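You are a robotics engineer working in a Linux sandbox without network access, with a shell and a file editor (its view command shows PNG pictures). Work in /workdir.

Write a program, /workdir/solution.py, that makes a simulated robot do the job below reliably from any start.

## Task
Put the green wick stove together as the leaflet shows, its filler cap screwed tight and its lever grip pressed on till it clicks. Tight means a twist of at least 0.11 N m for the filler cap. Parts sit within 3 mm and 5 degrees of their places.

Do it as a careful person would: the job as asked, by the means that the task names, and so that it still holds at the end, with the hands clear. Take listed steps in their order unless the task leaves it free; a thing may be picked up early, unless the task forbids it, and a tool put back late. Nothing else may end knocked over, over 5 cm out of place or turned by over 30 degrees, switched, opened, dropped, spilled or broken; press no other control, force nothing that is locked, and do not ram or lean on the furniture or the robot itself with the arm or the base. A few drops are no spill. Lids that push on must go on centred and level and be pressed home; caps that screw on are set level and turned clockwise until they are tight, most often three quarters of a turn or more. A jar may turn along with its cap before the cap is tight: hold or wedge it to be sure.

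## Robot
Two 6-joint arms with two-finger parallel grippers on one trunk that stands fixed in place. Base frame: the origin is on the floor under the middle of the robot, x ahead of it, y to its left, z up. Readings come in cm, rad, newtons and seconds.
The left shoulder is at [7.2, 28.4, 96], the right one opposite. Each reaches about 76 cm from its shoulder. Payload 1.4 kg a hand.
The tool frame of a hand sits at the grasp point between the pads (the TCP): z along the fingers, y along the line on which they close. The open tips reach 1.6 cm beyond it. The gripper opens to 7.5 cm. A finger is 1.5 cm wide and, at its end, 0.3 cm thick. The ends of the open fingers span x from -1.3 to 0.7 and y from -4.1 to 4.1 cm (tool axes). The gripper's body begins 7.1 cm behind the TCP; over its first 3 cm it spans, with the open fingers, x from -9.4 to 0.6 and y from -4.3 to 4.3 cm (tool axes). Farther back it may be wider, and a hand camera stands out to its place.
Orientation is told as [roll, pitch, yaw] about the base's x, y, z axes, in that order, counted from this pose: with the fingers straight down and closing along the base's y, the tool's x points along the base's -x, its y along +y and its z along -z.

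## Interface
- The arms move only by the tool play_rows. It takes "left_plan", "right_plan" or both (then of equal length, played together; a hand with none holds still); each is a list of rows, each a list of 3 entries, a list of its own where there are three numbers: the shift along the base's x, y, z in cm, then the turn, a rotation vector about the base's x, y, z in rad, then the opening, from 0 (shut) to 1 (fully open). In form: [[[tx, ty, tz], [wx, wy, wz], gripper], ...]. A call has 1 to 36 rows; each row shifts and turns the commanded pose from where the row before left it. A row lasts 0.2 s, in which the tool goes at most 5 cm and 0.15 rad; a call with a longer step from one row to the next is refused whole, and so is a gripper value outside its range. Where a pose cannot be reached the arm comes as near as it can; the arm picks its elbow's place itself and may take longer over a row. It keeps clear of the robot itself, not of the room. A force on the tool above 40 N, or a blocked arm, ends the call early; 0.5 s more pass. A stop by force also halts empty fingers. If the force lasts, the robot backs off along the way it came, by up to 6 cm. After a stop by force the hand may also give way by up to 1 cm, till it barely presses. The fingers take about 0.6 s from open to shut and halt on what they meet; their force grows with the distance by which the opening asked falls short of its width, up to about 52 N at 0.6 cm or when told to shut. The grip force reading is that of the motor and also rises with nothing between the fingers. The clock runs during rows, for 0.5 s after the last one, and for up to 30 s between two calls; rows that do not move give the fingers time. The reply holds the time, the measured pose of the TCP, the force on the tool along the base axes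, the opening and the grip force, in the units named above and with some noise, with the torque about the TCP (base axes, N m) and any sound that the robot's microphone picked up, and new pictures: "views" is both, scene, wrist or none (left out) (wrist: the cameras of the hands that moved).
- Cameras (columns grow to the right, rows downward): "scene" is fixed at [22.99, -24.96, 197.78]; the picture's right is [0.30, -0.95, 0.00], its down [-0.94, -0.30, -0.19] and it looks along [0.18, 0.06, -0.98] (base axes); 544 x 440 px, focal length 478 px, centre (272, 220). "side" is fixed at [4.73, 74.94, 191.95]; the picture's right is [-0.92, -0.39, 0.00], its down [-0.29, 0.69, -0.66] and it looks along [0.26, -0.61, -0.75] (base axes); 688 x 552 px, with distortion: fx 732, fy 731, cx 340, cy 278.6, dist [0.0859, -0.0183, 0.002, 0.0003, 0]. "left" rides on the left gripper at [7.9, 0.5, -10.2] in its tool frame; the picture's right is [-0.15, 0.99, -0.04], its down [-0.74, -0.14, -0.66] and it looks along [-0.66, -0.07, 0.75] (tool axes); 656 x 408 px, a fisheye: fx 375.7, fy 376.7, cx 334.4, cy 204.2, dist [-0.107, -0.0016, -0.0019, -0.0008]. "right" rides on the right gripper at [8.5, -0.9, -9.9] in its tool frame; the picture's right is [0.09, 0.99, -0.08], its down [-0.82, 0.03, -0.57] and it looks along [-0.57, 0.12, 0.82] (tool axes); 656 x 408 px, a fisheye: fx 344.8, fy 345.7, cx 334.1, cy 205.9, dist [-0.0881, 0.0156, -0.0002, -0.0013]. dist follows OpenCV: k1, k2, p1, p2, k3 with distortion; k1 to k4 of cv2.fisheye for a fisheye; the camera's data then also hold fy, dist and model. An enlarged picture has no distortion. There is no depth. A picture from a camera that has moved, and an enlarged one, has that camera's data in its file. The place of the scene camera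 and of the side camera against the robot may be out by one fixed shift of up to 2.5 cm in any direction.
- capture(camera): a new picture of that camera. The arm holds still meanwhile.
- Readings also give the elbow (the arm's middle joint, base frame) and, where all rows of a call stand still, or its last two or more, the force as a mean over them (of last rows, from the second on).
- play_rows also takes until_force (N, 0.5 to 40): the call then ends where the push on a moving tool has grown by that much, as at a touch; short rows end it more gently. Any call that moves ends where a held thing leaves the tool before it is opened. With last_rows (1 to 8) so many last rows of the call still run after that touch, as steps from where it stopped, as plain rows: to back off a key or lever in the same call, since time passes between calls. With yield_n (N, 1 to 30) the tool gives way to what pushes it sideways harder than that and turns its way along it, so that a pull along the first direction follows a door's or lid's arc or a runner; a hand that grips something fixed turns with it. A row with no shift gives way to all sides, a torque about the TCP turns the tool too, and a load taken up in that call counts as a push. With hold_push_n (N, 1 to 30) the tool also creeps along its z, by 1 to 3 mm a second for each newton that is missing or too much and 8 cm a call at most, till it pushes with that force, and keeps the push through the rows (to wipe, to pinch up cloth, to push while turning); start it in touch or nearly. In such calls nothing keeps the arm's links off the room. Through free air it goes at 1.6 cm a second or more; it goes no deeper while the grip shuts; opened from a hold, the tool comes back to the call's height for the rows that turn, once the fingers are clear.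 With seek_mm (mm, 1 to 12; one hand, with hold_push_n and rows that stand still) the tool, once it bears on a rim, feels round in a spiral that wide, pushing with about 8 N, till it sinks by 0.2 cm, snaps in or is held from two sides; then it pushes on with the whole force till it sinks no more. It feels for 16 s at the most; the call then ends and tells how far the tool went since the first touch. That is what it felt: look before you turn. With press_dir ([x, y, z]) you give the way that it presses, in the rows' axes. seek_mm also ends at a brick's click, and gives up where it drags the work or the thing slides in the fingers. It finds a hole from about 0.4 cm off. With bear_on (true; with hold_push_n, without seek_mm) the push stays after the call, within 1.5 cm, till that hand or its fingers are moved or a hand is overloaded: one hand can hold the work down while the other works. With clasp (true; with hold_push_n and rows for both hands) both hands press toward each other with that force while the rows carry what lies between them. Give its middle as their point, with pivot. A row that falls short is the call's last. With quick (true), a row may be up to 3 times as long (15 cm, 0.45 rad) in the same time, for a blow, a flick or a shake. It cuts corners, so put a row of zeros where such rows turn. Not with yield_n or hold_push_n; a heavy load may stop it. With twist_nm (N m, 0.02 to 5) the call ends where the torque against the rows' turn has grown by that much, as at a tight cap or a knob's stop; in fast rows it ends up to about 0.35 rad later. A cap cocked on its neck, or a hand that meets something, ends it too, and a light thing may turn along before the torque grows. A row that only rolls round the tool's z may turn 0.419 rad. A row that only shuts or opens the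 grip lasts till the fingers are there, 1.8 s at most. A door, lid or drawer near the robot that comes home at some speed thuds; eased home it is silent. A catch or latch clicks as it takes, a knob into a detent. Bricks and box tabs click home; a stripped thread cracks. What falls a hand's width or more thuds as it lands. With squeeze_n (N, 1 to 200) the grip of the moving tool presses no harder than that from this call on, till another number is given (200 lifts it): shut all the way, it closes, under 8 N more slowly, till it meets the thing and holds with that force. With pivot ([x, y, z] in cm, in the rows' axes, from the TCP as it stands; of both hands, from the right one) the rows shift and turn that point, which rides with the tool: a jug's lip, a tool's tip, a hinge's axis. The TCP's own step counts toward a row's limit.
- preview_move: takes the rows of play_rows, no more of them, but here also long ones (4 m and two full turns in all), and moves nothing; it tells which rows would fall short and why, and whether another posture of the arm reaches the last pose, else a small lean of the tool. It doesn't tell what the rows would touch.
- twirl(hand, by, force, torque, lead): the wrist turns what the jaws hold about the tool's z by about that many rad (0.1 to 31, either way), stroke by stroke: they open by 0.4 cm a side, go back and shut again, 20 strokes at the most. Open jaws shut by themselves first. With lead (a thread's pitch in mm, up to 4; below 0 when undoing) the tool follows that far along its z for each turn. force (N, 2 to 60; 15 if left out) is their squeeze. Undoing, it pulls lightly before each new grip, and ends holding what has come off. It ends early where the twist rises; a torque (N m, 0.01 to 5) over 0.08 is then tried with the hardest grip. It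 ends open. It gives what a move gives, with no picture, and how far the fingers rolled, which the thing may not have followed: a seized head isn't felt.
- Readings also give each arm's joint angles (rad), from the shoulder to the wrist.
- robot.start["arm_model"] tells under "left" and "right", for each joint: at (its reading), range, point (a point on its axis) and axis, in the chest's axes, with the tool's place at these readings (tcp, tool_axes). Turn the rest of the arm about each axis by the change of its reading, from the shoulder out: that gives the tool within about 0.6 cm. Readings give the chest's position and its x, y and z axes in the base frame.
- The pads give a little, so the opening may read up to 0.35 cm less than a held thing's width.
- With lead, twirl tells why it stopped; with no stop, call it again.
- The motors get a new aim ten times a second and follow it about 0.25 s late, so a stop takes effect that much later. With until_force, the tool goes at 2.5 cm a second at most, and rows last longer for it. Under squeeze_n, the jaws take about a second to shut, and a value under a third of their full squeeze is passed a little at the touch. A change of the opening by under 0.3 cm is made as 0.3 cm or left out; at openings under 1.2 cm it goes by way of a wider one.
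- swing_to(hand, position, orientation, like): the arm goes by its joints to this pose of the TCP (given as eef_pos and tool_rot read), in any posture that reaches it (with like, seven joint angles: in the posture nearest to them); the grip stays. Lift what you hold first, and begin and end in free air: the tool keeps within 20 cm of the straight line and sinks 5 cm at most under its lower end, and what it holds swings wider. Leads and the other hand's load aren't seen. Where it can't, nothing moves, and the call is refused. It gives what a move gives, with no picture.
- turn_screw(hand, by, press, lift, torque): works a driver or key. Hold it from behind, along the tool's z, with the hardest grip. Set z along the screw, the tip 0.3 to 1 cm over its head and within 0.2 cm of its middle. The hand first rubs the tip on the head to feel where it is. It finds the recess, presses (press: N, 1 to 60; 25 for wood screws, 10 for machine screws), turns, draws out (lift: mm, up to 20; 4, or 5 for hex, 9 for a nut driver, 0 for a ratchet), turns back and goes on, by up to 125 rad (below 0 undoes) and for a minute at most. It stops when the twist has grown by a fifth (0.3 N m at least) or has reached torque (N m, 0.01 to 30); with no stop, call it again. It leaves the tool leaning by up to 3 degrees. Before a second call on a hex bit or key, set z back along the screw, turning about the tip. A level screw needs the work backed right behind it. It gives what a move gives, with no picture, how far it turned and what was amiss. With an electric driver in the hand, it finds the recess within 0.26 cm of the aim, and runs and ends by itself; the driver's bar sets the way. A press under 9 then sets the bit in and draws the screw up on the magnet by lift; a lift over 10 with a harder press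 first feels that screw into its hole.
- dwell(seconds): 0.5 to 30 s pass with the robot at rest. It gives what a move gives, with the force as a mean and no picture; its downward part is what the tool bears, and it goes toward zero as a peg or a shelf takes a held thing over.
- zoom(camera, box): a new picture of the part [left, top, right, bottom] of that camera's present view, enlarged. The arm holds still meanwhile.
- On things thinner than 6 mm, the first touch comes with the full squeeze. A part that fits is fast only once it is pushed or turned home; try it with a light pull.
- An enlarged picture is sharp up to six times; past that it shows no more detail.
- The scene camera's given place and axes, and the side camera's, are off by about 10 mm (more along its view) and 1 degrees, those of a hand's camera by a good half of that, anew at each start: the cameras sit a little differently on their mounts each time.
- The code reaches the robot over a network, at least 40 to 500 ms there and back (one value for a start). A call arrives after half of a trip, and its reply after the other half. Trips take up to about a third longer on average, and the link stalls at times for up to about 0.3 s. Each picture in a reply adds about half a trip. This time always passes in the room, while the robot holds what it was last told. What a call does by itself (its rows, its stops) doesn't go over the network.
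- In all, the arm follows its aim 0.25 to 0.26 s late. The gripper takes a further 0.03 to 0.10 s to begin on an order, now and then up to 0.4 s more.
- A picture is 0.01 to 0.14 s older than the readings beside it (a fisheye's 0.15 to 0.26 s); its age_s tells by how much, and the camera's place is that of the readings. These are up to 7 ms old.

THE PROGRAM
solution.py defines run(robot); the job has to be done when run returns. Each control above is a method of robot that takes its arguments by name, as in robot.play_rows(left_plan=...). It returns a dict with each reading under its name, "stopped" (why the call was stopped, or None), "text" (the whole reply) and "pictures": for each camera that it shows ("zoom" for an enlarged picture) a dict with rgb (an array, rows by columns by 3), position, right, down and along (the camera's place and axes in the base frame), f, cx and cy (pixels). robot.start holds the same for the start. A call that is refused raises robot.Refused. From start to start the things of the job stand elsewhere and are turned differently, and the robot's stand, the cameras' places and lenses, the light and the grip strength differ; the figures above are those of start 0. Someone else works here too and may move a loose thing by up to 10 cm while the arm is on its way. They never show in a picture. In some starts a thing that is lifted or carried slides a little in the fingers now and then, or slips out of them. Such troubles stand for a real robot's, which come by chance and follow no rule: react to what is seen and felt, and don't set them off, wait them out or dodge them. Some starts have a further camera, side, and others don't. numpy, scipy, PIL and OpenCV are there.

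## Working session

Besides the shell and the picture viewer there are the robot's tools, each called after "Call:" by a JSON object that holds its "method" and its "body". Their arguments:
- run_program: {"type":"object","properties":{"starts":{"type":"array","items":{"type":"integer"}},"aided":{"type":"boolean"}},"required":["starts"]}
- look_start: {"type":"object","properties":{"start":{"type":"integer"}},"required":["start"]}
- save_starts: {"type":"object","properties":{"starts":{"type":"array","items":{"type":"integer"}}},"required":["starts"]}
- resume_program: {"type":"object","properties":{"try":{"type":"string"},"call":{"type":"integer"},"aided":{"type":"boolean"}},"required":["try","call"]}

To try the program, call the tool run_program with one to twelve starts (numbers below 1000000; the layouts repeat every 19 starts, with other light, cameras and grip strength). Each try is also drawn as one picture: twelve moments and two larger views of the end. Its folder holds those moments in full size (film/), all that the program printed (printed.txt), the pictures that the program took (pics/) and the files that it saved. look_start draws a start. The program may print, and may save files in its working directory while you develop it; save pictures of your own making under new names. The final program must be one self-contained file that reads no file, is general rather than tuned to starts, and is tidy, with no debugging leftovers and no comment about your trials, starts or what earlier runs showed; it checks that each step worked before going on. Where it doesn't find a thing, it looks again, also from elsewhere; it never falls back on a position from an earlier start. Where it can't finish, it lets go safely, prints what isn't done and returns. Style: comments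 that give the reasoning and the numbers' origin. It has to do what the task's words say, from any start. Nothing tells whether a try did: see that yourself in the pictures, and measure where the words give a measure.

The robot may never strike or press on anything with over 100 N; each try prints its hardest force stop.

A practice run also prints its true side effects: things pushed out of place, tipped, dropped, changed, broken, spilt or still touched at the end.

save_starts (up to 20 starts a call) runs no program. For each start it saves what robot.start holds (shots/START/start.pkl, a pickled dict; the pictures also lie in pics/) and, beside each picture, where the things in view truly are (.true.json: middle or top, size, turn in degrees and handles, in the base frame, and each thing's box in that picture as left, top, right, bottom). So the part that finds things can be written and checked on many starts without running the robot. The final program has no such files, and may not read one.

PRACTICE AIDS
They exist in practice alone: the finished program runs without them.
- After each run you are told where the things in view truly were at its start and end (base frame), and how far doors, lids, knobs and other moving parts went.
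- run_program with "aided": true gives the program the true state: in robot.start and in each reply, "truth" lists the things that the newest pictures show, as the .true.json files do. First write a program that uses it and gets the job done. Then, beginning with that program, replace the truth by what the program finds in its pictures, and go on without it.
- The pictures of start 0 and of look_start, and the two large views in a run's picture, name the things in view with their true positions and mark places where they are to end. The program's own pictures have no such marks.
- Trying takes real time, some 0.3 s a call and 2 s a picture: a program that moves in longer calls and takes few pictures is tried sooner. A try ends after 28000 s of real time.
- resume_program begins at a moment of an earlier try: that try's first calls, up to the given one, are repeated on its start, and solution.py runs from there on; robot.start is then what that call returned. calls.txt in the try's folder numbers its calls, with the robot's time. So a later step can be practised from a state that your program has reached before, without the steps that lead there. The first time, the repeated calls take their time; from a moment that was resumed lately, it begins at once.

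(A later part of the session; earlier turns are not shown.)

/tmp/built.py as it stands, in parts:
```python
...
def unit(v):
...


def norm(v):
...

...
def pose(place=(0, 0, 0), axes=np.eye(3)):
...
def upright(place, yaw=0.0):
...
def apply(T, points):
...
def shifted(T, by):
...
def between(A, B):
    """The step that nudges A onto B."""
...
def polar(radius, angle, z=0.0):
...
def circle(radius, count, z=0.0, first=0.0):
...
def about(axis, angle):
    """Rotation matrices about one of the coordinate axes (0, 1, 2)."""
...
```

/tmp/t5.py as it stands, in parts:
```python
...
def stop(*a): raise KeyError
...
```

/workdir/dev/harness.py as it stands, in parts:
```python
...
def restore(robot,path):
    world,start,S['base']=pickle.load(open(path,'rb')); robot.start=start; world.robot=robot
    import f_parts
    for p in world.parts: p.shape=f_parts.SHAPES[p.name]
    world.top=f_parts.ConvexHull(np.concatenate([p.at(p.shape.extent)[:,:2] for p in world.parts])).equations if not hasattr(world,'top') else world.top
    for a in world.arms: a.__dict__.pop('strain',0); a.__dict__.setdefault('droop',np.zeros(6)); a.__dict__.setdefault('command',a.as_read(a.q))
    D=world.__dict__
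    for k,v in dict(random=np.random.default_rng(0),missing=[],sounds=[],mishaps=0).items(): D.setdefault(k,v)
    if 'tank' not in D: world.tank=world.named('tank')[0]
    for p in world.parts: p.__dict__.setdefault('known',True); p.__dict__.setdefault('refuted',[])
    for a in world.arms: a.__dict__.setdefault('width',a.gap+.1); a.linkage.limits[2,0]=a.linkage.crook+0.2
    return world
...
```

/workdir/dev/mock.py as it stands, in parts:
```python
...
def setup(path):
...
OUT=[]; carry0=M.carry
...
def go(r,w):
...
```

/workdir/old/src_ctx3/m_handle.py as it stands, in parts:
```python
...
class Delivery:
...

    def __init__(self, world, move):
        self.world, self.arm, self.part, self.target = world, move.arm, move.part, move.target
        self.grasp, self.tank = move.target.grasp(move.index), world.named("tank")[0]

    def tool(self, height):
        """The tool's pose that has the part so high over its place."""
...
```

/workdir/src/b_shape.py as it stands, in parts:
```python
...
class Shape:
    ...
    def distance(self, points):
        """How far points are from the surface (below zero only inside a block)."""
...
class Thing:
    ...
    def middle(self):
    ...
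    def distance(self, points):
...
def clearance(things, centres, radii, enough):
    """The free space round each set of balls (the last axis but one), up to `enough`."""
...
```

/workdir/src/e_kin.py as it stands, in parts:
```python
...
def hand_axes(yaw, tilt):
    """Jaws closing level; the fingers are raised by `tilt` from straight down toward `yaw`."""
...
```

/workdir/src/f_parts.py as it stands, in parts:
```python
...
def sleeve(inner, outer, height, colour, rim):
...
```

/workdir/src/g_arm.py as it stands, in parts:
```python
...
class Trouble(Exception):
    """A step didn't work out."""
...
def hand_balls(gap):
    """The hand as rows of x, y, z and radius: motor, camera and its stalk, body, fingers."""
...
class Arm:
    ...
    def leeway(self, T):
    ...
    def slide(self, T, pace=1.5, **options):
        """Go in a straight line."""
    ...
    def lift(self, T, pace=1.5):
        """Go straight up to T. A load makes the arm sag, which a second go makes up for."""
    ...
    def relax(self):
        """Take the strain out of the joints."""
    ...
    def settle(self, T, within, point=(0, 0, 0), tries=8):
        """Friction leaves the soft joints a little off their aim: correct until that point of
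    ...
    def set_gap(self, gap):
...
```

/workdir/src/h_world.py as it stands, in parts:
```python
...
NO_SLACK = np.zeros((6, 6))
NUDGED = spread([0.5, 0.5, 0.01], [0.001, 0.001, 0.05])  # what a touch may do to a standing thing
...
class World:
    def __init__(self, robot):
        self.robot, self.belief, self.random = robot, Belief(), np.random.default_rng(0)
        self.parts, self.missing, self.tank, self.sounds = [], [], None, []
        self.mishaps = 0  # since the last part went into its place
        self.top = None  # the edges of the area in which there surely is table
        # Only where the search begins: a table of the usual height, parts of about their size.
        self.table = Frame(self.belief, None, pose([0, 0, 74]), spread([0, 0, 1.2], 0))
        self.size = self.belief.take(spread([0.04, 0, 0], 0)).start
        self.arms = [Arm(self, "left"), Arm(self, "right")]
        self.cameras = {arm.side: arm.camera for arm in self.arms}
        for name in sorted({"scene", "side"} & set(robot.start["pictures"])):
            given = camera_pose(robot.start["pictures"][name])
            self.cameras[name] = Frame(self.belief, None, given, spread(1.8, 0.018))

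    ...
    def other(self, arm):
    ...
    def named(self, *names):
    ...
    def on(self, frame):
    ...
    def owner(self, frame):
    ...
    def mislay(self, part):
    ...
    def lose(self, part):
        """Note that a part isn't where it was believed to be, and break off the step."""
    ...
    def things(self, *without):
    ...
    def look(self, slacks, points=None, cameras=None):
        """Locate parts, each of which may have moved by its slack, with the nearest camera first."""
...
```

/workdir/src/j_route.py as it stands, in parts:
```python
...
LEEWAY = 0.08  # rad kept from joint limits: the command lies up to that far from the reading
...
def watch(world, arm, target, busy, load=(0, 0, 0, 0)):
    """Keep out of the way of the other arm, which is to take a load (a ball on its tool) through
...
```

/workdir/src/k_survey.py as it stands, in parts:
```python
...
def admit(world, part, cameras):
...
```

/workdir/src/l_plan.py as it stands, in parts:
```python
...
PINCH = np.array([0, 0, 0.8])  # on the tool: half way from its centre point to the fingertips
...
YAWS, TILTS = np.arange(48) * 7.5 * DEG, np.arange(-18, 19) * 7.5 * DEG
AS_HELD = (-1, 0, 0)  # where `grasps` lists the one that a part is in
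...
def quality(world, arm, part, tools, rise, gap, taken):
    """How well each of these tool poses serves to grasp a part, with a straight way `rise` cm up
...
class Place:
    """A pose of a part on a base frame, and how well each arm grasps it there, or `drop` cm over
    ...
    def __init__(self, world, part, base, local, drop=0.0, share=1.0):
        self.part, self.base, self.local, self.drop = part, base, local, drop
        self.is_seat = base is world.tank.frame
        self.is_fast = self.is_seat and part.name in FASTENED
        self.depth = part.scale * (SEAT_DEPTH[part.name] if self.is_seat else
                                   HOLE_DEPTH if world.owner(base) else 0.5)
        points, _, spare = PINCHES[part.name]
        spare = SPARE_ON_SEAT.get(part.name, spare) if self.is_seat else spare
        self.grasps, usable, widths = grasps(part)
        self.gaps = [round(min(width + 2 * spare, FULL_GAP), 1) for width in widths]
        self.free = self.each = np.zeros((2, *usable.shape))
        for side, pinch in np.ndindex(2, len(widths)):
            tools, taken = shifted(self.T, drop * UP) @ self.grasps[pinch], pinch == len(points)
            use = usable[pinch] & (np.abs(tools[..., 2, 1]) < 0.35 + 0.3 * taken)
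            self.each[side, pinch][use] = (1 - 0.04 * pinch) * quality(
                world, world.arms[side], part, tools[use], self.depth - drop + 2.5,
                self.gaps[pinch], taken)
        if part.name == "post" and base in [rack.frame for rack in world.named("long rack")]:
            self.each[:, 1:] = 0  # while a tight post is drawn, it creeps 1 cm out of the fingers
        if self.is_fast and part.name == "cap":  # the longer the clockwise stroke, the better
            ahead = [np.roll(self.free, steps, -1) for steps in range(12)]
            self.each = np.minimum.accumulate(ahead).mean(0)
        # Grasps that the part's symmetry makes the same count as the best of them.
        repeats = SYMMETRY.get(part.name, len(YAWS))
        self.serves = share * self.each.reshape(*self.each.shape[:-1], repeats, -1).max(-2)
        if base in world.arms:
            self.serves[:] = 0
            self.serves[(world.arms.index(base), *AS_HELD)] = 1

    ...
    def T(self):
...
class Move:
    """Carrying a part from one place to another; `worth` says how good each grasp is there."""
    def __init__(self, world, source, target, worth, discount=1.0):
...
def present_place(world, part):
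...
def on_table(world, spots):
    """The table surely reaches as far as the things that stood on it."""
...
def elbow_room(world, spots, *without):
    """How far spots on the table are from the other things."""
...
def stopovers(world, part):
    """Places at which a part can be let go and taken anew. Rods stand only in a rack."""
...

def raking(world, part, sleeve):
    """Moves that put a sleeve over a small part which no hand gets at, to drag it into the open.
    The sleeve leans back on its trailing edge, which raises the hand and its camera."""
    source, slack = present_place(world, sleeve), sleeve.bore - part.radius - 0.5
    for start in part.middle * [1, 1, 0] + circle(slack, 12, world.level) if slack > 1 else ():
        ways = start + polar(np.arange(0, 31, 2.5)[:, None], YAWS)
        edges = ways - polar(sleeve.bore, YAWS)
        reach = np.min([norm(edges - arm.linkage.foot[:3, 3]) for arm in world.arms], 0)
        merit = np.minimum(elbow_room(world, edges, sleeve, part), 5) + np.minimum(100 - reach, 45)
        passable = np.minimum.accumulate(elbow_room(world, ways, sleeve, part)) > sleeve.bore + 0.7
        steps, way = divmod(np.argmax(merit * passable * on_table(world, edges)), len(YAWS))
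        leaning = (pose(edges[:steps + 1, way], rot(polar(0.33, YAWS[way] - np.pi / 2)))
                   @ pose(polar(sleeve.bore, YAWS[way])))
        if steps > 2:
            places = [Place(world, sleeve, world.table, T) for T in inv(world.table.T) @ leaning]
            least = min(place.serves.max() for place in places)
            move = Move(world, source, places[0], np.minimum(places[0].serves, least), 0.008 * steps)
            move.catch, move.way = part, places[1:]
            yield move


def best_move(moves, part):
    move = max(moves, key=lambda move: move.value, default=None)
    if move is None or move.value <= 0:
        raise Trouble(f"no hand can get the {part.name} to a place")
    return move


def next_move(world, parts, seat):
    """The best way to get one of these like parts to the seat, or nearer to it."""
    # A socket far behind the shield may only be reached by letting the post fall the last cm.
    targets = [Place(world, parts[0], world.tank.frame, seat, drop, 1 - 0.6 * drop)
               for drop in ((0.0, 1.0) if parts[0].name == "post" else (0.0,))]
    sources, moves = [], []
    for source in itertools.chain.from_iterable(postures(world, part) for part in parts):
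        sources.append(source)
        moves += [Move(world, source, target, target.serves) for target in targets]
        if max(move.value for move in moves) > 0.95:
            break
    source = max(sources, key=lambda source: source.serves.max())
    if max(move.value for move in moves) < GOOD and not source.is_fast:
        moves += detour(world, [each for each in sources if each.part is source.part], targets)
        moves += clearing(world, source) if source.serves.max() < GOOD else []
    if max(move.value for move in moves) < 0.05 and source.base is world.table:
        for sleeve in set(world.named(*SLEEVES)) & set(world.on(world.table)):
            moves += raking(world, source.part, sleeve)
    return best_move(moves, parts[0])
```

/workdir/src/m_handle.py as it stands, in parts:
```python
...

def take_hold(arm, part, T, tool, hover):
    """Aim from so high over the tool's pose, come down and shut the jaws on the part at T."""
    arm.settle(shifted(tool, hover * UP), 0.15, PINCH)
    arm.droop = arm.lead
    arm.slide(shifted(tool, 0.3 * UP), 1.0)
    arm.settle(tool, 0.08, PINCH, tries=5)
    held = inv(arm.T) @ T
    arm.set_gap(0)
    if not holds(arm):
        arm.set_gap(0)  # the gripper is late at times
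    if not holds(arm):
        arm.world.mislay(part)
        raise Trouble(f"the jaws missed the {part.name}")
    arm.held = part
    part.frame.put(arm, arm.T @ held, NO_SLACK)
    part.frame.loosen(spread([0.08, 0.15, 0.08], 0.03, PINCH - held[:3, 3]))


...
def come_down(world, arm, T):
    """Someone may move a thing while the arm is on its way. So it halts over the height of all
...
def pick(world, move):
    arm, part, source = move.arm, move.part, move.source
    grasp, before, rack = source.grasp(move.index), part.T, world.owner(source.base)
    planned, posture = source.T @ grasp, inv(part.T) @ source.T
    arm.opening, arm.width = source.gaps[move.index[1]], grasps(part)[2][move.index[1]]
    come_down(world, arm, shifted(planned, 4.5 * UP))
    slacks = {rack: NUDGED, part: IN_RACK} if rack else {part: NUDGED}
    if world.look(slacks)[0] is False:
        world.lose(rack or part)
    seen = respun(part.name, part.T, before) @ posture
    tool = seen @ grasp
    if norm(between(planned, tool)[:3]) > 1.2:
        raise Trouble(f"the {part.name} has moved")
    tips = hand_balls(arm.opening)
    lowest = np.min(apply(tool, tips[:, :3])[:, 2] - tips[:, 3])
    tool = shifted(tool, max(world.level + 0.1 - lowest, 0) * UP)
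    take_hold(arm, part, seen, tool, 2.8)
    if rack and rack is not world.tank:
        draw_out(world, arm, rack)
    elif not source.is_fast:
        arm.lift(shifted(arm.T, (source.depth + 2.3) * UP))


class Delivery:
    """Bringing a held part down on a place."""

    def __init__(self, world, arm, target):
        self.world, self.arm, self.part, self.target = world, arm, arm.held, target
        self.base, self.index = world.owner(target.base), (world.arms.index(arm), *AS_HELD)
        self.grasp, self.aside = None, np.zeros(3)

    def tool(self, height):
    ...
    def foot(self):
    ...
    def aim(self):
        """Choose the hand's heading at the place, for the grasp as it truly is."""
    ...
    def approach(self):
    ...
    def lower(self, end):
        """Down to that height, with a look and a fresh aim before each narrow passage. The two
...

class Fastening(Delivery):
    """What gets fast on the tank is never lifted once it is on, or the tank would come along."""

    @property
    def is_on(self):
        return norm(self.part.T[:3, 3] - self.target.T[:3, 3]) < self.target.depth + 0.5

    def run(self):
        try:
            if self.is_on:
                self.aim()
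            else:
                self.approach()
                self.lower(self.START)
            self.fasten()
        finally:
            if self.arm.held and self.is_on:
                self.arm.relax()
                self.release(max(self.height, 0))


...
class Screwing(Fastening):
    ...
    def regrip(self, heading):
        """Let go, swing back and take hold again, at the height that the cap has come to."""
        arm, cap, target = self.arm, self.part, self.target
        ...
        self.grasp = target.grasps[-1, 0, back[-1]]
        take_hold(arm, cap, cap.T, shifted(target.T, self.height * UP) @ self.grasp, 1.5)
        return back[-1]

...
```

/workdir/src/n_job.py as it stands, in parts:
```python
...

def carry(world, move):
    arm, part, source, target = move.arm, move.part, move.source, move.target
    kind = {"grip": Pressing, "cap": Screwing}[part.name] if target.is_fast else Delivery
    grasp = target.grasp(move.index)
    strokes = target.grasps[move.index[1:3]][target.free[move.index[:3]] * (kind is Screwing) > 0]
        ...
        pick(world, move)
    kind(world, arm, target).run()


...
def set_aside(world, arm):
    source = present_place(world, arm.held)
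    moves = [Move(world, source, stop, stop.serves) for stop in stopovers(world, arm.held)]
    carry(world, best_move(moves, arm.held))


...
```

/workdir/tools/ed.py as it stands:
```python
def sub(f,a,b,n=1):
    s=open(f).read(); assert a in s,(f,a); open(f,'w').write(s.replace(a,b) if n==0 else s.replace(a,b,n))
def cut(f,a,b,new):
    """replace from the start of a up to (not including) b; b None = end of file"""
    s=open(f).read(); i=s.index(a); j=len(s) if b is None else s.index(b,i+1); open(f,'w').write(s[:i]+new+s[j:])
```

```bash
cd /workdir && cat > /tmp/e.py <<'E'
import sys; sys.path.insert(0,'tools')
from ed import *
f='src/l_plan.py'
sub(f,'''            use = usable[pinch] & (np.abs(tools[..., 2, 1]) < 0.35 + 0.3 * taken)
''','''            askew = 0.65 if taken or self.T[2, 2] > 0.5 else 0.35  # what lies needs level jaws
            use = usable[pinch] & (np.abs(tools[..., 2, 1]) < askew)
''')
cut(f,'def raking','def best_move','''def lanes(world, part, sleeve):
    """Straight ways over the table, by which a sleeve would drag a part in it to the open."""
    slack = sleeve.bore - part.radius - 0.5
    for start in part.middle * [1, 1, 0] + circle(slack, 24, world.level) if slack > 1 else ():
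        ways = start + polar(np.arange(0, 31, 2.5)[:, None], YAWS)
        ends = ways - polar(sleeve.bore - 1, YAWS)
        reach = np.min([norm(ends - arm.linkage.foot[:3, 3]) for arm in world.arms], 0)
        merit = np.minimum(elbow_room(world, ends, sleeve, part), 5) + np.minimum(100 - reach, 45)
        passable = (elbow_room(world, ways, sleeve, part) > sleeve.bore + 0.5) & (reach <= reach[0])
        merit *= np.minimum.accumulate(passable) * on_table(world, ends)
        steps, way = divmod(merit.argmax(), len(YAWS))
        if steps > 2:
            yield ways[:steps + 1, way], YAWS[way]


def raking(world, part, sleeve):
    """Moves that put a sleeve over a small part which no hand gets at. For more reach it may lean,
    as long as its trailing edge stays within 8 mm of the table."""
    source, leans = present_place(world, sleeve), [(0, 0), (0.5, 0.8), (0.5, -0.8)]
    for (lane, heading), (lean, aside) in itertools.product(lanes(world, part, sleeve), leans):
        rim = polar(sleeve.bore, heading + aside)
        poses = pose(lane - rim * np.cos(lean), rot(lean * np.cross(unit(rim), UP))) @ pose(rim)
        way = (Place(world, sleeve, world.table, T) for T in inv(world.table.T) @ poses)
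        way = list(itertools.takewhile(lambda place: place.serves.any(), way))
        if len(way) > 3:
            worth = np.min([place.serves for place in way], 0)
            move = Move(world, source, way[0], worth, 0.008 * len(way))
            move.catch, move.way = part, way[1:]
            yield move


''')
E
python /tmp/e.py;  cd dev && cat > x1.py <<'E'
from harness import *
from n_job import *
class R: pass
for dx,ds in ((-1.3,0),(0,0),(1.5,0),(0,.06),(1.5,.06)):
 w=restore(R(),'../runs/033_start66/ck_survey.pkl'); g=w.named('grip')[0]; w.belief.x[w.size]+=ds
 for p in w.on(w.table): p.frame.put(w.table,shifted(p.T,np.array([dx,0,0])),NO_SLACK)
 print('--',dx,ds); t=time.time()
 for s in w.named(*SLEEVES):
  for m in sorted(raking(w,g,s),key=lambda m:-m.value)[:2]: print(s.name,'%.3f'%m.value,np.array(m.index),m.target.T[:3,3],m.way[-1].T[:2,3],[round(float(p.serves[m.index]),1) for p in [m.source,m.target,*m.way]])
 print(round(time.time()-t))
E
python x1.py; grep -h -A8 '"name": "[a-z ]*tank' ../shots/9/pics/*scene*.true.json 2>/dev/null | head -20; ls ../shots/9 ../shots/9/pics
```

```text
-- -1.3 0
shield 0.076 [ 1  0 27  0] [76.4  -8.94 76.32] [ 72.81 -36.2 ] [0.9, 0.7, 0.7, 0.8, 0.8, 0.8, 0.8, 0.8, 0.8, 0.8, 0.8, 0.8, 0.8]
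shield 0.076 [ 1  0 27  0] [76.28 -8.01 76.32] [ 72.69 -35.28] [0.9, 0.7, 0.7, 0.8, 0.8, 0.8, 0.8, 0.8, 0.8, 0.8, 0.8, 0.8, 0.8]
wide sleeve 0.030 [ 1  0 26  0] [74.97 -7.7  75.79] [ 74.97 -17.7 ] [1.0, 0.7, 0.7, 0.8, 0.8, 0.7]
wide sleeve 0.027 [ 1  0 26  0] [75.22 -8.3  75.79] [ 75.22 -18.3 ] [1.0, 0.7, 0.6, 0.8, 0.8, 0.7]
4
-- 0 0
shield 0.069 [ 1  0 27  0] [ 77.22 -10.72  76.32] [ 73.96 -35.51] [0.9, 0.7, 0.8, 0.8, 0.8, 0.8, 0.8, 0.8, 0.8, 0.8, 0.8, 0.8]
shield 0.040 [ 1  0 27  0] [77.58 -9.86 76.32] [ 71.11 -34.01] [0.9, 0.4, 0.7, 0.8, 0.8, 0.8, 0.8, 0.8, 0.8, 0.8, 0.8, 0.8]
3
-- 1.5 0
shield 0.026 [ 1  0 26  0] [ 78.72 -10.72  76.32] [ 75.46 -35.51] [1.0, 0.3, 0.7, 0.7, 0.8, 0.8, 0.8, 0.8, 0.8, 0.8, 0.8, 0.8]
1
-- 0 0.06
1
-- 1.5 0.06
1
{"time_s": 0.0, "things": [{"name": "stove tank", "centre": [59.7, -7.6, 78.0], "size": [25.4, 22.4, 9.5], "yaw": -97.0, "tilt": 0, "foot_top_z": [73.3, 82.8], "box": [241, 202, 330, 284]}, {"name": "stove wick", "centre": [47.2, -50.5, 79.0], "size": [0.8, 0.8, 10.3], "yaw": -51.0, "tilt": 0, "foot_top_z": [73.8, 84.1], "box": [421, 335, 432, 344]}, {"name": "stove wick", "centre": [49.1, -46.7, 79.0], "size": [0.8, 0.8, 10.3], "yaw": -79.0, "tilt": 0, "foot_top_z": [73.8, 84.1], "box": [409, 322, 419, 332]}, {"name": "stove wick", "centre": [36.6, 19.5, 79.0], "size": [0.8, 0.8, 10.3], "yaw": 43.0, "tilt": 0, "foot_top_z": [73.8, 84.1], "box": [148, 267, 156, 278]}, {"name": "stove wick", "centre": [37.1, 9.4, 79.0], "size": [0.8, 0.8, 10.3], "yaw": 26.0, "tilt": 0, "foot_top_z": [73.8, 84.1], "box": [185, 280, 192, 291]}, {"name": "stove wick", "centre": [40.4, 19.7, 79.0], "size": [0.8, 0.8, 10.3], "yaw": -15.0, "tilt": 0, "foot_top_z": [73.8, 84.1], "box": [154, 254, 162, 265]}, {"name": "stove wick", "centre": [40.5, 16.3, 79.0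], "size": [0.8, 0.8, 10.3], "yaw": -139.0, "tilt": 0, "foot_top_z": [73.8, 84.1], "box": [166, 258, 174, 269]}, {"name": "stove wick", "centre": [40.7, 13.0, 79.0], "size": [0.8, 0.8, 10.3], "yaw": -166.0, "tilt": 0, "foot_top_z": [73.8, 84.1], "box": [179, 262, 186, 274]}, {"name": "stove wick", "centre": [40.9, 9.6, 79.0], "size": [0.8, 0.8, 10.3], "yaw": -7.0, "tilt": 0, "foot_top_z": [73.8, 84.1], "box": [191, 267, 197, 278]}, {"name": "narrow burner sleeve", "centre": [55.6, 38.3, 77.0], "size": [5.4, 5.4, 7.5], "yaw": -146.0, "tilt": 0, "foot_top_z": [73.3, 80.8], "box": [113, 178, 138, 207]}, {"name": "wide burner sleeve", "centre": [44.5, -32.3, 77.5], "size": [9.4, 9.4, 8.4], "yaw": 159.0, "tilt": 0, "foot_top_z": [73.3, 81.7], "box": [334, 302, 372, 346]}, {"name": "heat shield", "centre": [70.5, -27.6, 77.9], "size": [11.6, 11.6, 9.4], "yaw": -2.0, "tilt": 0, "foot_top_z": [73.3, 82.6], "box": [343, 203, 391, 255]}, {"name": "flame spreader", "centre": [55.3, -33.9, 74.6], "size": [5.8, 5.8, 2.7], "yaw": -85.0, "tilt": 0, "foot_top_z": [73.3, 76.0], "box": [357, 281, 379, 303]}, {"name": "stove post", "centre": [50.9, -42.9, 80.6], "size": [1.1, 1.1, 13.6], "yaw": 97.0, "tilt": 0, "foot_top_z": [73.8, 87.4], "box": [396, 305, 410, 319]}, {"name": "stove post", "centre": [37.0, 12.8, 80.6], "size": [1.1, 1.1, 13.6], "yaw": 128.0, "tilt": 0, "foot_top_z": [73.8, 87.4], "box": [170, 271, 180, 287]}, {"name": "stove post", "centre": [36.8, 16.2, 80.6], "size": [1.1, 1.1, 13.6], "yaw": 173.0, "tilt": 0, "foot_top_z": [73.8, 87.4], "box": [157, 267, 168, 283]}]}
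../shots/9:
pics
start.pkl

../shots/9/pics:
000_left.json
000_left.png
000_left.true.json
000_right.json
000_right.png
000_right.true.json
000_scene.json
000_scene.png
000_scene.true.json
000_side.json
000_side.png
000_side.true.json
```

```bash
cd /workdir/dev && cat > x1.py <<'E'
from harness import *
from n_job import *
class R: pass
w=restore(R(),'../runs/033_start66/ck_survey.pkl'); g=w.named('grip')[0]
rng=np.random.default_rng(0)
N=200000
arm=w.arms[1]; T0=w.tank.T
yaw=rng.uniform(-.6,1.3,N); tilt=rng.uniform(.75,1.2,N); roll=rng.uniform(-np.pi,np.pi,N)
Rm=hand_axes(yaw,tilt)@about(2,roll)
T=pose(g.middle+0*Rm[:,0],Rm)@pose(-PINCH)
lw=arm.leeway(shifted(T,np.array([0.7,0,.8]))); ok=lw>0.08
T=T[ok][:12000]; lw=lw[ok][:12000]
down=np.degrees(np.arccos(-T[:,2,2]))
b=hand_balls(3.0); c=apply(T,b[:,:3])
low=(c[...,2]-b[:,3]).min(1)-w.level
c[...,2]-=np.minimum(low,0)[:,None]
az=np.degrees(np.arctan2(T[:,1,1],T[:,0,1])-np.arctan2(g.T[1,2],g.T[0,2]))%180
for sh in (polar(4.3,173*DEG),polar(4.3,113*DEG),polar(40,113*DEG)):
    w.tank.frame.put(w.table,shifted(T0,sh),NO_SLACK); print(sh)
    fr=clearance(w.things(g),c,b[:,3],1.0)
    for a in range(40,140,20):
        s=(az>=a)&(az<a+20)&(low>-2)
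        if not s.any(): continue
        i=np.where(s&(fr>0.3))[0]
        if not len(i): print(a,'best free %.2f'%fr[s].max()); continue
        k=i[np.argmax(low[i])]
        print(a,'free %.2f lw %.2f low %.2f tilt %.0f'%(fr[k],lw[k],low[k],down[k]),'z',T[k,:3,2],'y',T[k,:3,1],'x',T[k,:3,0])
E
python x1.py
```

```text
[-4.27  0.52  0.  ]
40 best free -1.01
60 best free -0.94
80 best free -0.91
100 best free -0.92
120 best free -0.93
[-1.68  3.96  0.  ]
40 best free -0.83
60 best free -0.81
80 best free -1.12
100 best free -1.04
120 best free -1.02
[-15.63  36.82   0.  ]
40 free 0.33 lw 0.10 low -0.91 tilt 61 z [ 0.79  0.39 -0.48] y [-0.61  0.39 -0.69] x [ 0.08 -0.83 -0.55]
60 free 1.00 lw 0.09 low -0.97 tilt 54 z [ 0.81 -0.02 -0.58] y [ 0.58 -0.01  0.81] x [ 0.03  1.   -0.  ]
80 free 1.00 lw 0.09 low -0.97 tilt 55 z [ 0.81  0.08 -0.58] y [0.58 0.06 0.81] x [-0.1   1.   -0.01]
100 free 1.00 lw 0.09 low -0.97 tilt 65 z [ 0.88 -0.21 -0.42] y [0.47 0.45 0.76] x [-0.03  0.87 -0.5 ]
120 free 1.00 lw 0.12 low -0.89 tilt 62 z [ 0.88  0.04 -0.47] y [0.33 0.67 0.67] x [-0.34  0.75 -0.57]
```

```bash
cd /workdir && sed -n 1,79p src/c_belief.py
```

```text
from b_shape import *

# ---------------------------------------------------------------------------
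# What is known, and how well: one Kalman filter over all poses and calibrations
# ---------------------------------------------------------------------------


class Belief:
    """A Gaussian over unknowns that come in slots of six numbers."""

    SLOTS = 42  # 24 things, 2 fixed cameras, 4 for each arm, the table, the scale and spares

    def __init__(self):
        self.x = np.zeros(6 * self.SLOTS)
        self.P = np.zeros((len(self.x), len(self.x)))
        self.used = 0

    def take(self, doubt):
        slot = slice(self.used, self.used + 6)
        self.used += 6
        self.P[slot, slot] = doubt
        return slot

    def fade(self, slot, keep, doubt):
        """Keep that share of what is known of a slot, and fill up with fresh doubt."""
        self.x[slot] *= keep
        self.P[slot] *= keep
        self.P[:, slot] *= keep
        self.P[slot, slot] += (1 - keep ** 2) * doubt


def spread(cm, rad, centre=(0, 0, 0)):
    """The covariance of a pose that may be shifted by `cm` and turned by `rad` (one number, or
    one for each axis) about a centre that is given from its origin."""
    lever = np.eye(6)
    lever[:3, 3:] = np.cross(centre, np.eye(3)).T
    root = lever * np.r_[np.broadcast_to(cm, 3), np.broadcast_to(rad, 3)]
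    return root @ root.T


def turning(axes, centre):
    """Twists (motion of the world's origin, rotation) of turns about axes through a centre."""
    return np.concatenate([np.cross(centre, axes), axes], -1).T


class Frame:
    """A pose on a parent frame: a first guess, nudged by one slot of the belief."""

    def __init__(self, belief, parent, guess, doubt):
        self.belief, self.parent, self.guess = belief, parent, guess
        self.slot = belief.take(doubt)

    @property
    def local(self):
        return nudge(self.guess, self.belief.x[self.slot])

    @property
    def T(self):
        return self.local if self.parent is None else self.parent.T @ self.local

    def twists(self):
        """How the pose moves with each number of the belief."""
        if self.parent is None:
            J, outer = np.zeros((6, len(self.belief.x))), np.eye(4)
        else:
            J, outer = self.parent.twists(), self.parent.T
        J[:3, self.slot][:, :3] = outer[:3, :3]
        J[:, self.slot][:, 3:] = turning(outer[:3, :3].T, (outer @ self.local)[:3, 3])
        return J

    def put(self, parent, T, doubt):
        """Start afresh from the pose T in the room, as a child of another frame."""
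        self.parent, self.guess = parent, inv(parent.T) @ T
        self.belief.fade(self.slot, 0, doubt)

    def loosen(self, doubt):
        self.guess = self.local
        self.belief.x[self.slot] = 0
        self.belief.P[self.slot, self.slot] += doubt
```

```bash
cd /workdir && cat > /tmp/e.py <<'E'
import sys; sys.path.insert(0,'tools')
from ed import *
f='src/l_plan.py'
sub(f,'''            askew = 0.65 if taken or self.T[2, 2] > 0.5 else 0.35  # what lies needs level jaws
            use = usable[pinch] & (np.abs(tools[..., 2, 1]) < askew)
''','''            use = usable[pinch] & (np.abs(tools[..., 2, 1]) < 0.35 + 0.3 * taken)
''')
cut(f,'def lanes','def next_move','''def raking(world, part, sleeve):
    """Moves that put a sleeve over a small part which no hand gets at, and drag it to the open."""
    source, slack = present_place(world, sleeve), sleeve.bore - part.radius - 0.7
    for start in part.middle * [1, 1, 0] + circle(slack, 12, world.level) if slack > 0 else ():
        ways = start + polar(np.arange(0, 31, 2.5)[:, None], YAWS)
        ends = ways - polar(sleeve.bore - 1, YAWS)  # the part trails at the sleeve's wall
        reach = np.min([norm(ends - arm.linkage.foot[:3, 3]) for arm in world.arms], 0)
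        merit = np.minimum(elbow_room(world, ends, sleeve, part), 5) + np.minimum(100 - reach, 35)
        passable = (elbow_room(world, ways, sleeve, part) > sleeve.bore + 0.8) & (reach <= reach[0])
        merit *= np.minimum.accumulate(passable) * on_table(world, ends)
        steps, way = divmod(merit.argmax(), len(YAWS))
        if steps > 2:
            places = [Place(world, sleeve, world.table, inv(world.table.T) @ pose(spot))
                      for spot in ways[:steps + 1, way]]
            worth = np.min([place.serves for place in places], 0)
            move = Move(world, source, places[0], worth, 0.1 * (merit.max() / 40) ** 4)
            move.catch, move.way = part, places[1:]
            yield move


def best_move(moves):
    return max((move for move in moves if move.value > 0), key=lambda move: move.value, default=None)


''')
sub(f,"    return best_move(moves, parts[0])","    return best_move(moves)")
sub(f,'''to the seat, or nearer to it."""''','''to the seat, or nearer to it; if any."""''')
sub(f,'''        for sleeve in set(world.named(*SLEEVES)) & set(world.on(world.table)):
            moves += raking(world, source.part, sleeve)
''','''        for sleeve in world.named(*SLEEVES):
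            moves += raking(world, source.part, sleeve) if sleeve.seat is None else []
''')
f='src/m_handle.py'
cut(f,'def take_hold','    held = inv','''def reach(arm, tool, hover):
    """Aim from so high over the tool's pose, and come down to it."""
    arm.settle(shifted(tool, hover * UP), 0.15, PINCH)
    arm.droop = arm.lead
    arm.slide(shifted(tool, 0.3 * UP), 1.0)
    arm.settle(tool, 0.08, PINCH, tries=5)


def take_hold(arm, part, T):
    """Shut the jaws on a part that is at T."""
''')
sub(f,'''    take_hold(arm, part, seen, tool, 2.8)
''','''    reach(arm, tool, 2.8)
    take_hold(arm, part, seen)
''')
sub(f,'''        take_hold(arm, cap, cap.T, shifted(target.T, self.height * UP) @ self.grasp, 1.5)
''','''        reach(arm, shifted(target.T, self.height * UP) @ self.grasp, 1.5)
        take_hold(arm, cap, cap.T)
''')
sub(f,'''class Delivery:''','''def make_room(world, part):
    """Pull the tank away from a part that lies close by it, by its neck or a socket: only once,
    and by less than the 5 cm that a thing may end out of place."""
    tank = world.tank
    knob = max(tank.at([NECK, *SOCKETS + 3 * UP]), key=lambda top: norm(top - part.middle))
    way = 4.0 * unit((knob - tank.T[:3, 3]) * [1, 1, 0])
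    tools = pose(knob - 0.7 * UP, hand_axes(YAWS, TILTS[:, None])).reshape(-1, 4, 4) @ pose(-PINCH)
    merits = [quality(world, arm, None, tools, 4.5, 3.6, False)
              * (arm.leeway(shifted(tools, 2 * way)) > LEEWAY) for arm in world.arms]
    skin = tank.at(tank.shape.skin(1.5)) + way
    if (world.pulled or tank.distance(part.middle[None])[0] > part.radius + 6 or not np.any(merits)
            or clearance(world.things(tank, *world.on(tank.frame)), skin, 0.0, 1.0) < 0.5):
        raise Trouble(f"no hand can get the {part.name} to a place")
    side, best = divmod(np.argmax(merits), len(tools))
    arm, tool = world.arms[side], tools[best]
    watch(world, world.other(arm), knob + UP, [arm.T, tool, shifted(tool, way)])
    arm.opening, grasp = 3.6, inv(tank.T) @ tool
    come_down(world, arm, shifted(tool, 4.5 * UP))
    if world.look({tank: NUDGED})[0] is False:
        world.lose(tank)
    reach(arm, tank.T @ grasp, 2.8)
    arm.set_gap(0)
    world.pulled, start = True, arm.T
    for _ in range(8):  # each go adds a few newtons, till the tank follows
        left = 4.0 - between(start, arm.T)[:3] @ unit(way)
        if left > 0.3:
            arm.slide(shifted(start, way * min(1.25 - left / 4, 1)), 0.5)
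    arm.relax()
    tank.frame.put(world.table, shifted(tank.T, between(start, arm.T)[:3] * [1, 1, 0]), NUDGED)
    arm.set_gap(3.6)
    arm.slide(shifted(arm.T, 4.5 * UP))
    if not world.look({tank: NUDGED})[0]:
        world.lose(tank)


class Delivery:''')
sub(f,'''    def __init__(self, world, arm, target):
        self.world, self.arm, self.part, self.target = world, arm, arm.held, target
        self.base, self.index = world.owner(target.base), (world.arms.index(arm), *AS_HELD)
''','''    def __init__(self, world, move):
        self.world, self.move = world, move
        self.arm, self.part, self.target = move.arm, move.part, move.target
        self.base, self.index = world.owner(move.target.base), (move.index[0], *AS_HELD)
''')
sub(f,'''class Fastening(Delivery):''','''class Raking(Delivery):
    def run(self):
        self.approach()
        self.lower(0.4)
        for self.target in self.move.way:
            self.aim()
            self.arm.slide(self.tool(0.4), 0.7)
            self.arm.settle(self.tool(0.4), 0.2, self.foot)
        catch, back = self.move.catch, unit(between(self.target.T, self.move.target.T)[:3])
        shift = self.target.T[:3, 3] + (self.part.bore - 1) * back - catch.middle
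        catch.frame.put(self.world.table, shifted(catch.T, shift * [1, 1, 0]), ON_TABLE)
        self.arm.lift(self.tool(3.0))


class Fastening(Delivery):''')
f='src/n_job.py'
sub(f,'''    kind = {"grip": Pressing, "cap": Screwing}[part.name] if target.is_fast else Delivery
''','''    kind = Raking if move.way else Delivery
    kind = {"grip": Pressing, "cap": Screwing}[part.name] if target.is_fast else kind
''')
sub(f,'''    kind(world, arm, target).run()
''','''    kind(world, move).run()
    if move.catch:
        set_aside(world, arm)
        world.mislay(move.catch)
''')
sub(f,'''    moves = [Move(world, source, stop, stop.serves) for stop in stopovers(world, arm.held)]
    carry(world, best_move(moves, arm.held))
''','''    move = best_move(Move(world, source, stop, stop.serves) for stop in stopovers(world, arm.held))
    if not move:
        raise Trouble(f"there is no place for the {arm.held.name}")
    carry(world, move)
''')
sub(f,'''    carry(world, move)
    if move.target.is_seat:''','''    if move:
        carry(world, move)
    else:
        make_room(world, loose[0])
    if move and move.target.is_seat:''')
E
python /tmp/e.py; grep -n "ON_TABLE =" src/*.py; sed -i 's/^def hold2.*//' dev/harness.py; cd dev && cat > x1.py <<'E'
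from mock import *
import k_survey
def ret(w):
    for p in list(w.missing):
        T=upright(p.middle,YAW)@shifted(p.T,-p.middle); p.frame.put(w.table,T,NO_SLACK); admit(w,p,[]); OUT.append('!found %s!'%p.middle)
k_survey.retrieve=ret
for dx,YAW in ((-1.3,0),(0,1),(1.5,2),(0,1.6)):
    r,w=setup('../runs/033_start66/ck_survey.pkl'); w.pulled=False
    for p in w.on(w.table): p.frame.put(w.table,shifted(p.T,np.array([dx,0,0])),NO_SLACK)
    print(dx,go(r,w),flush=True)
E
sed -i 's/        self.top = None  # the edges/        self.pulled = False  # whether the tank has been pulled aside\n&/' ../src/h_world.py; sed -i 's/sounds=\[\],mishaps=0/sounds=[],mishaps=0,pulled=False/' harness.py; python x1.py
```

```text
src/i_hunt.py:9:ON_TABLE = spread([0.7, 0.7, 0.01], [0.001, 0.001, 0.1])
-1.3 51s 2513rows shi:r>/0.10 shi:r>/0.96 !found [ 66.37 -23.5   74.55]! gri:r>/0.32 shi:r/0.57 sta:l/0.39
0 44s 2506rows shi:r>/0.09 shi:r>/0.86 !found [ 66.42 -25.66  74.55]! gri:r>/0.35 gri:l/0.58 wic:l/0.59 shi:r/0.42 sta:l/0.39
1.5 41s 2530rows shi:r>/0.05 shi:r>/0.87 !found [ 67.92 -25.66  74.55]! gri:r>/0.28 wic:l/0.59 wic:l/0.59 wic:r/0.59 wic:l/0.59 shi:r/0.42 sta:l/0.37
0 51s 2572rows shi:r>/0.09 shi:r>/0.86 !found [ 66.42 -25.66  74.55]! gri:r>/0.41 gri:l>/0.65 wic:l/0.59 shi:r/0.42 sta:l/0.39
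```

```bash
cd /workdir && grep -n -B8 -A3 "blocked" runs/033_start61/log.txt | cut -c1-220 | head -24; echo; awk '$1>=140 && $1<=165' runs/033_start70/log.txt | cut -c1-150 | grep -v "see scene.*None\|see side.*None" | tail -50
```

```text
100-117  settle right 0.132 calls 8 F [-0.2 -0.1 -0.2] strain [-0.14 -0.06  0.27]
101-120   sink True h 0.75 [-2.5 -1.3  2.6]
102-121   bear -3 z 82.64 [1.3 1.2 0.5] Mz -0.02
103-122   bear -6 z 82.12 [2.4 1.8 5.3] Mz 0.02
104-123   bear -9 z 81.91 [-1.  -0.9  9.7] Mz -0.01
105-124   bear -12 z 81.64 [-2.6 -0.1 13.2] Mz -0.04
106-125   bear -15 z 81.47 [-3.5 -0.9 15.7] Mz -0.01
107-126   bear -18 z 81.06 [-0.7  0.4 18.3] Mz 0.06
108:127 TEXT play_rows stopped in row 4 (right hand): the arm was blocked; the commanded pose is now the measured one heard: snap | stopped in row 4 (right hand): the arm was blocked; the commanded pose is now the measur
109-134  see right tank None
110-134  see#53 left tank True sup 0.82 n451 sh0.36 step [-0.12  0.03 -0.01] [ 0.03 -0.01  0.4 ] sw 0.009 LOOSE
111-134  see#54 scene tank True sup 0.88 n283 sh0.15 step [ 0.02 -0.02 -0.  ] [-0.01  0.01  0.13] sw -0.005 
--
126-134  see#69 left tank True sup 0.75 n452 sh0.36 step [-0.11 -0.04 -0.02] [-0.    0.04 -0.05] sw 0.000 
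127-134  see#70 scene tank True sup 0.83 n288 sh0.15 step [-0.06  0.01 -0.02] [-0.02 -0.1   0.02] sw -0.008 
128-134  see#71 side tank True sup 0.81 n600 sh0.38 step [-0.04  0.02 -0.02] [-0.01 -0.1  -0.02] sw 0.001 
129-134   VOTE tank True [-0.11 -0.    0.  ] [-0.   -0.01  0.48] [0.95, 0.83, 0.88, 0.92]
130-134  see#72 right grip True sup 1.00 n83 sh0.58 step [0.12 0.01 0.01] [-0.21  0.15  0.  ] sw 0.008 
131-134  see#73 left grip True sup 0.73 n131 sh0.69 step [0.16 0.03 0.04] [-0.05 -0.05 -0.  ] sw 0.006 
132-134  see scene grip None
133-134  see#75 side grip True sup 1.00 n24 sh0.19 step [ 0.   -0.03 -0.07] [ 0.04  0.   -0.  ] sw -0.020 
134:134 TROUBLE stopped in row 4 (right hand): the arm was blocked; the commanded pose is now the measured one @ carry2:77 carry:23 run:248 fasten:263 bear2:92 bear:165 follow:148 play_rows:136 gaps [7.51, 3.29]
135-134 CHECKPOINT t134 sim 297.3 real 779
136-140 CHECKPOINT 140 sim 323.5 real 802

144  see#88 right cap True sup 0.79 n111 sh0.78 step [-0.06 -0.04 -0.02] [-0.    0.02  0.14] sw -0.021 
144  see#89 left cap True sup 0.88 n109 sh0.80 step [-0.04  0.13 -0.03] [0.02 0.   1.05] sw -0.013 
144  see#91 side cap True sup 0.90 n29 sh0.31 step [-0.02  0.05 -0.01] [ 0.01 -0.02 -0.04] sw 0.012 
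145  settle right 0.064 calls 1 F [0.5 0.7 0.3] strain [ 0.06 -0.05  0.09]
147  settle right 0.077 calls 1 F [ 0.2 -0.3  1.2] strain [-0.2   0.01 -0.07]
148   hold cap 3.11
155  see#92 right tank True sup 0.85 n512 sh0.43 step [ 0.04  0.05 -0.02] [ 0.01  0.05 -0.08] sw -0.006 
155  see#93 left tank True sup 0.73 n600 sh0.23 step [-0.01 -0.04  0.05] [-0.11 -0.02  0.01] sw 0.000 
155  see#94 scene tank True sup 0.99 n210 sh0.13 step [-0.01  0.01  0.  ] [0.01 0.   0.  ] sw 0.020 
155  see#95 side tank True sup 0.84 n600 sh0.58 step [-0.01  0.01  0.01] [-0.01 -0.01  0.  ] sw -0.001 
155  see#96 right cap False sup 0.50 n96 sh0.69 step [-0.1   0.04 -0.08] [ 0.81  2.72 -0.09] sw -0.009 
155  see#97 left cap None sup 0.57 n117 sh0.66 step [ 0.14  0.26 -0.12] [ 7.73 -0.18  0.25] sw 0.003 
155  see#100 left cap None sup 0.57 n117 sh0.66 step [ 0.14  0.26 -0.12] [ 7.73 -0.18  0.25] sw 0.003 
155  see#103 right cap False sup 0.50 n96 sh0.69 step [-0.1   0.04 -0.08] [ 0.81  2.72 -0.09] sw -0.009 
155  see#106 right cap False sup 0.50 n96 sh0.69 step [-0.1   0.04 -0.08] [ 0.81  2.72 -0.09] sw -0.009 
155  see#107 left cap None sup 0.57 n117 sh0.66 step [ 0.14  0.26 -0.12] [ 7.73 -0.18  0.25] sw 0.003 
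155  see#109 right cap False sup 0.50 n96 sh0.69 step [-0.1   0.04 -0.08] [ 0.81  2.72 -0.09] sw -0.009 
155  see#110 left cap None sup 0.57 n117 sh0.66 step [ 0.14  0.26 -0.12] [ 7.73 -0.18  0.25] sw 0.003 
155  see#112 right cap False sup 0.50 n96 sh0.69 step [-0.06  0.02 -0.06] [ 0.37  1.19 -0.03] sw -0.010 
155  see#113 left cap False sup 0.34 n95 sh0.53 step [ 0.1  -0.08 -0.01] [1.33 1.14 0.08] sw -0.007 
155   VOTE cap False [0. 0. 0.] [ 0.  0. -0.] [0.45, 0.27, 0.65, 0.65]
159  see#116 right tank True sup 0.86 n509 sh0.43 step [ 0.01  0.   -0.01] [-0.01  0.02 -0.05] sw -0.002 
159  see#117 left tank True sup 0.74 n600 sh0.23 step [-0.01 -0.01  0.  ] [-0.02  0.03 -0.01] sw 0.004 
159  see#118 scene tank True sup 0.99 n210 sh0.13 step [-0.    0.01  0.  ] [0.01 0.   0.  ] sw 0.020 
159  see#119 side tank True sup 0.85 n600 sh0.58 step [-0.    0.    0.01] [-0.01 -0.    0.01] sw -0.002 
159  see#120 right cap None sup 0.63 n97 sh0.78 step [ 1.17  0.47 -0.75] [-10.38  17.51  -0.77] sw -0.014 
159  see#121 left cap False sup 0.52 n118 sh0.66 step [ 0.17  0.44 -0.09] [ 7.68 -0.92  3.54] sw 0.015 
159  see#124 left cap False sup 0.52 n118 sh0.66 step [ 0.17  0.44 -0.09] [ 7.68 -0.92  3.54] sw 0.015 
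159  see#127 right cap None sup 0.63 n97 sh0.78 step [ 1.17  0.47 -0.75] [-10.38  17.51  -0.77] sw -0.014 
159  see#130 right cap None sup 0.63 n97 sh0.78 step [ 1.17  0.47 -0.75] [-10.38  17.51  -0.77] sw -0.014 
159  see#131 left cap False sup 0.52 n118 sh0.66 step [ 0.17  0.44 -0.09] [ 7.68 -0.92  3.54] sw 0.015 
159  see#133 right cap None sup 0.63 n97 sh0.78 step [ 1.17  0.47 -0.75] [-10.38  17.51  -0.77] sw -0.014 
159  see#134 left cap False sup 0.52 n118 sh0.66 step [ 0.17  0.44 -0.09] [ 7.68 -0.92  3.54] sw 0.015 
159  see#136 right cap False sup 0.48 n95 sh0.69 step [-0.07  0.03 -0.07] [ 0.49  1.58 -0.01] sw -0.001 
159  see#137 left cap False sup 0.35 n96 sh0.53 step [ 0.11 -0.1   0.03] [-0.25  0.15  0.08] sw 0.006 
159   VOTE cap False [0. 0. 0.] [0. 0. 0.] [0.36, 0.34, 0.65, 0.65]
159 TROUBLE it can't be seen how the cap sits in the hand @ carry2:77 carry:23 run:246 approach:167 check2:90 check:152 gaps [3.37, 3.11]
159 CHECKPOINT t159 sim 334.7 real 1052
164 CHECKPOINT 164 sim 359.6 real 1079
165 ===== cap right q 1.02 pinch 1 tilt -135 [32.56 -6.08 85.51] [32.63 -6.18 81.84] SEAT cpu 150
```

```bash
cd /workdir && grep -n "TROUBLE" runs/033_start69/log.txt | cut -c1-120; awk '$1>=150 && $1<=200' runs/033_start69/log.txt | grep -E "cap" | cut -c1-110 | tail -22 | head -8;  python tools/mont.py /tmp/m.png 4 0.6 runs/033_start70/s0096.jpg runs/033_start70/s0097.jpg runs/033_start70/s0120.jpg runs/033_start70/s0088.jpg
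```

```text
130:148 TROUBLE the right arm fell short @ carry2:77 carry:23 run:246 approach:166 travel:87 follow:148 play_rows:136 ga
211:170 TROUBLE it can't be seen how the cap sits in the hand @ carry2:77 carry:23 run:247 lower:201 align:174 check2:90
1907:1188 TROUBLE the long rack isn't where it was @ carry2:77 carry:22 pick:99 come_down:89 lose:95 gaps [7.14, 2.38]
3043:1503 TROUBLE it can't be seen whether the post has come out of its rack @ carry2:77 carry:22 pick:112 draw_out:56 g
3144:1548 TROUBLE the long rack isn't where it was @ carry2:77 carry:22 pick:99 come_down:89 lose:95 gaps [7.14, 6.09]
182  see#143 side cap True sup 0.71 n56 sh0.44 step [-0.    0.    0.01] [ 0.04 -0.01  0.  ] sw 0.001 
187  see#148 right cap None sup 0.61 n90 sh0.67 step [ 0.19  0.23 -0.2 ] [0.22 4.55 0.03] sw -0.017 
187  see#149 left cap True sup 0.69 n90 sh0.53 step [ 0.1   0.03 -0.04] [ 1.37 -1.35  0.04] sw -0.023 
187  see scene cap None
187  see#151 side cap False sup 0.54 n56 sh0.44 step [-0.05 -0.    0.03] [0.45 0.04 0.01] sw -0.003 
187  see#152 left cap True sup 0.69 n90 sh0.53 step [ 0.1   0.03 -0.04] [ 1.37 -1.35  0.04] sw -0.023 
187  see scene cap None
187  see#154 side cap False sup 0.54 n56 sh0.44 step [-0.05 -0.    0.03] [0.45 0.04 0.01] sw -0.003 
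```

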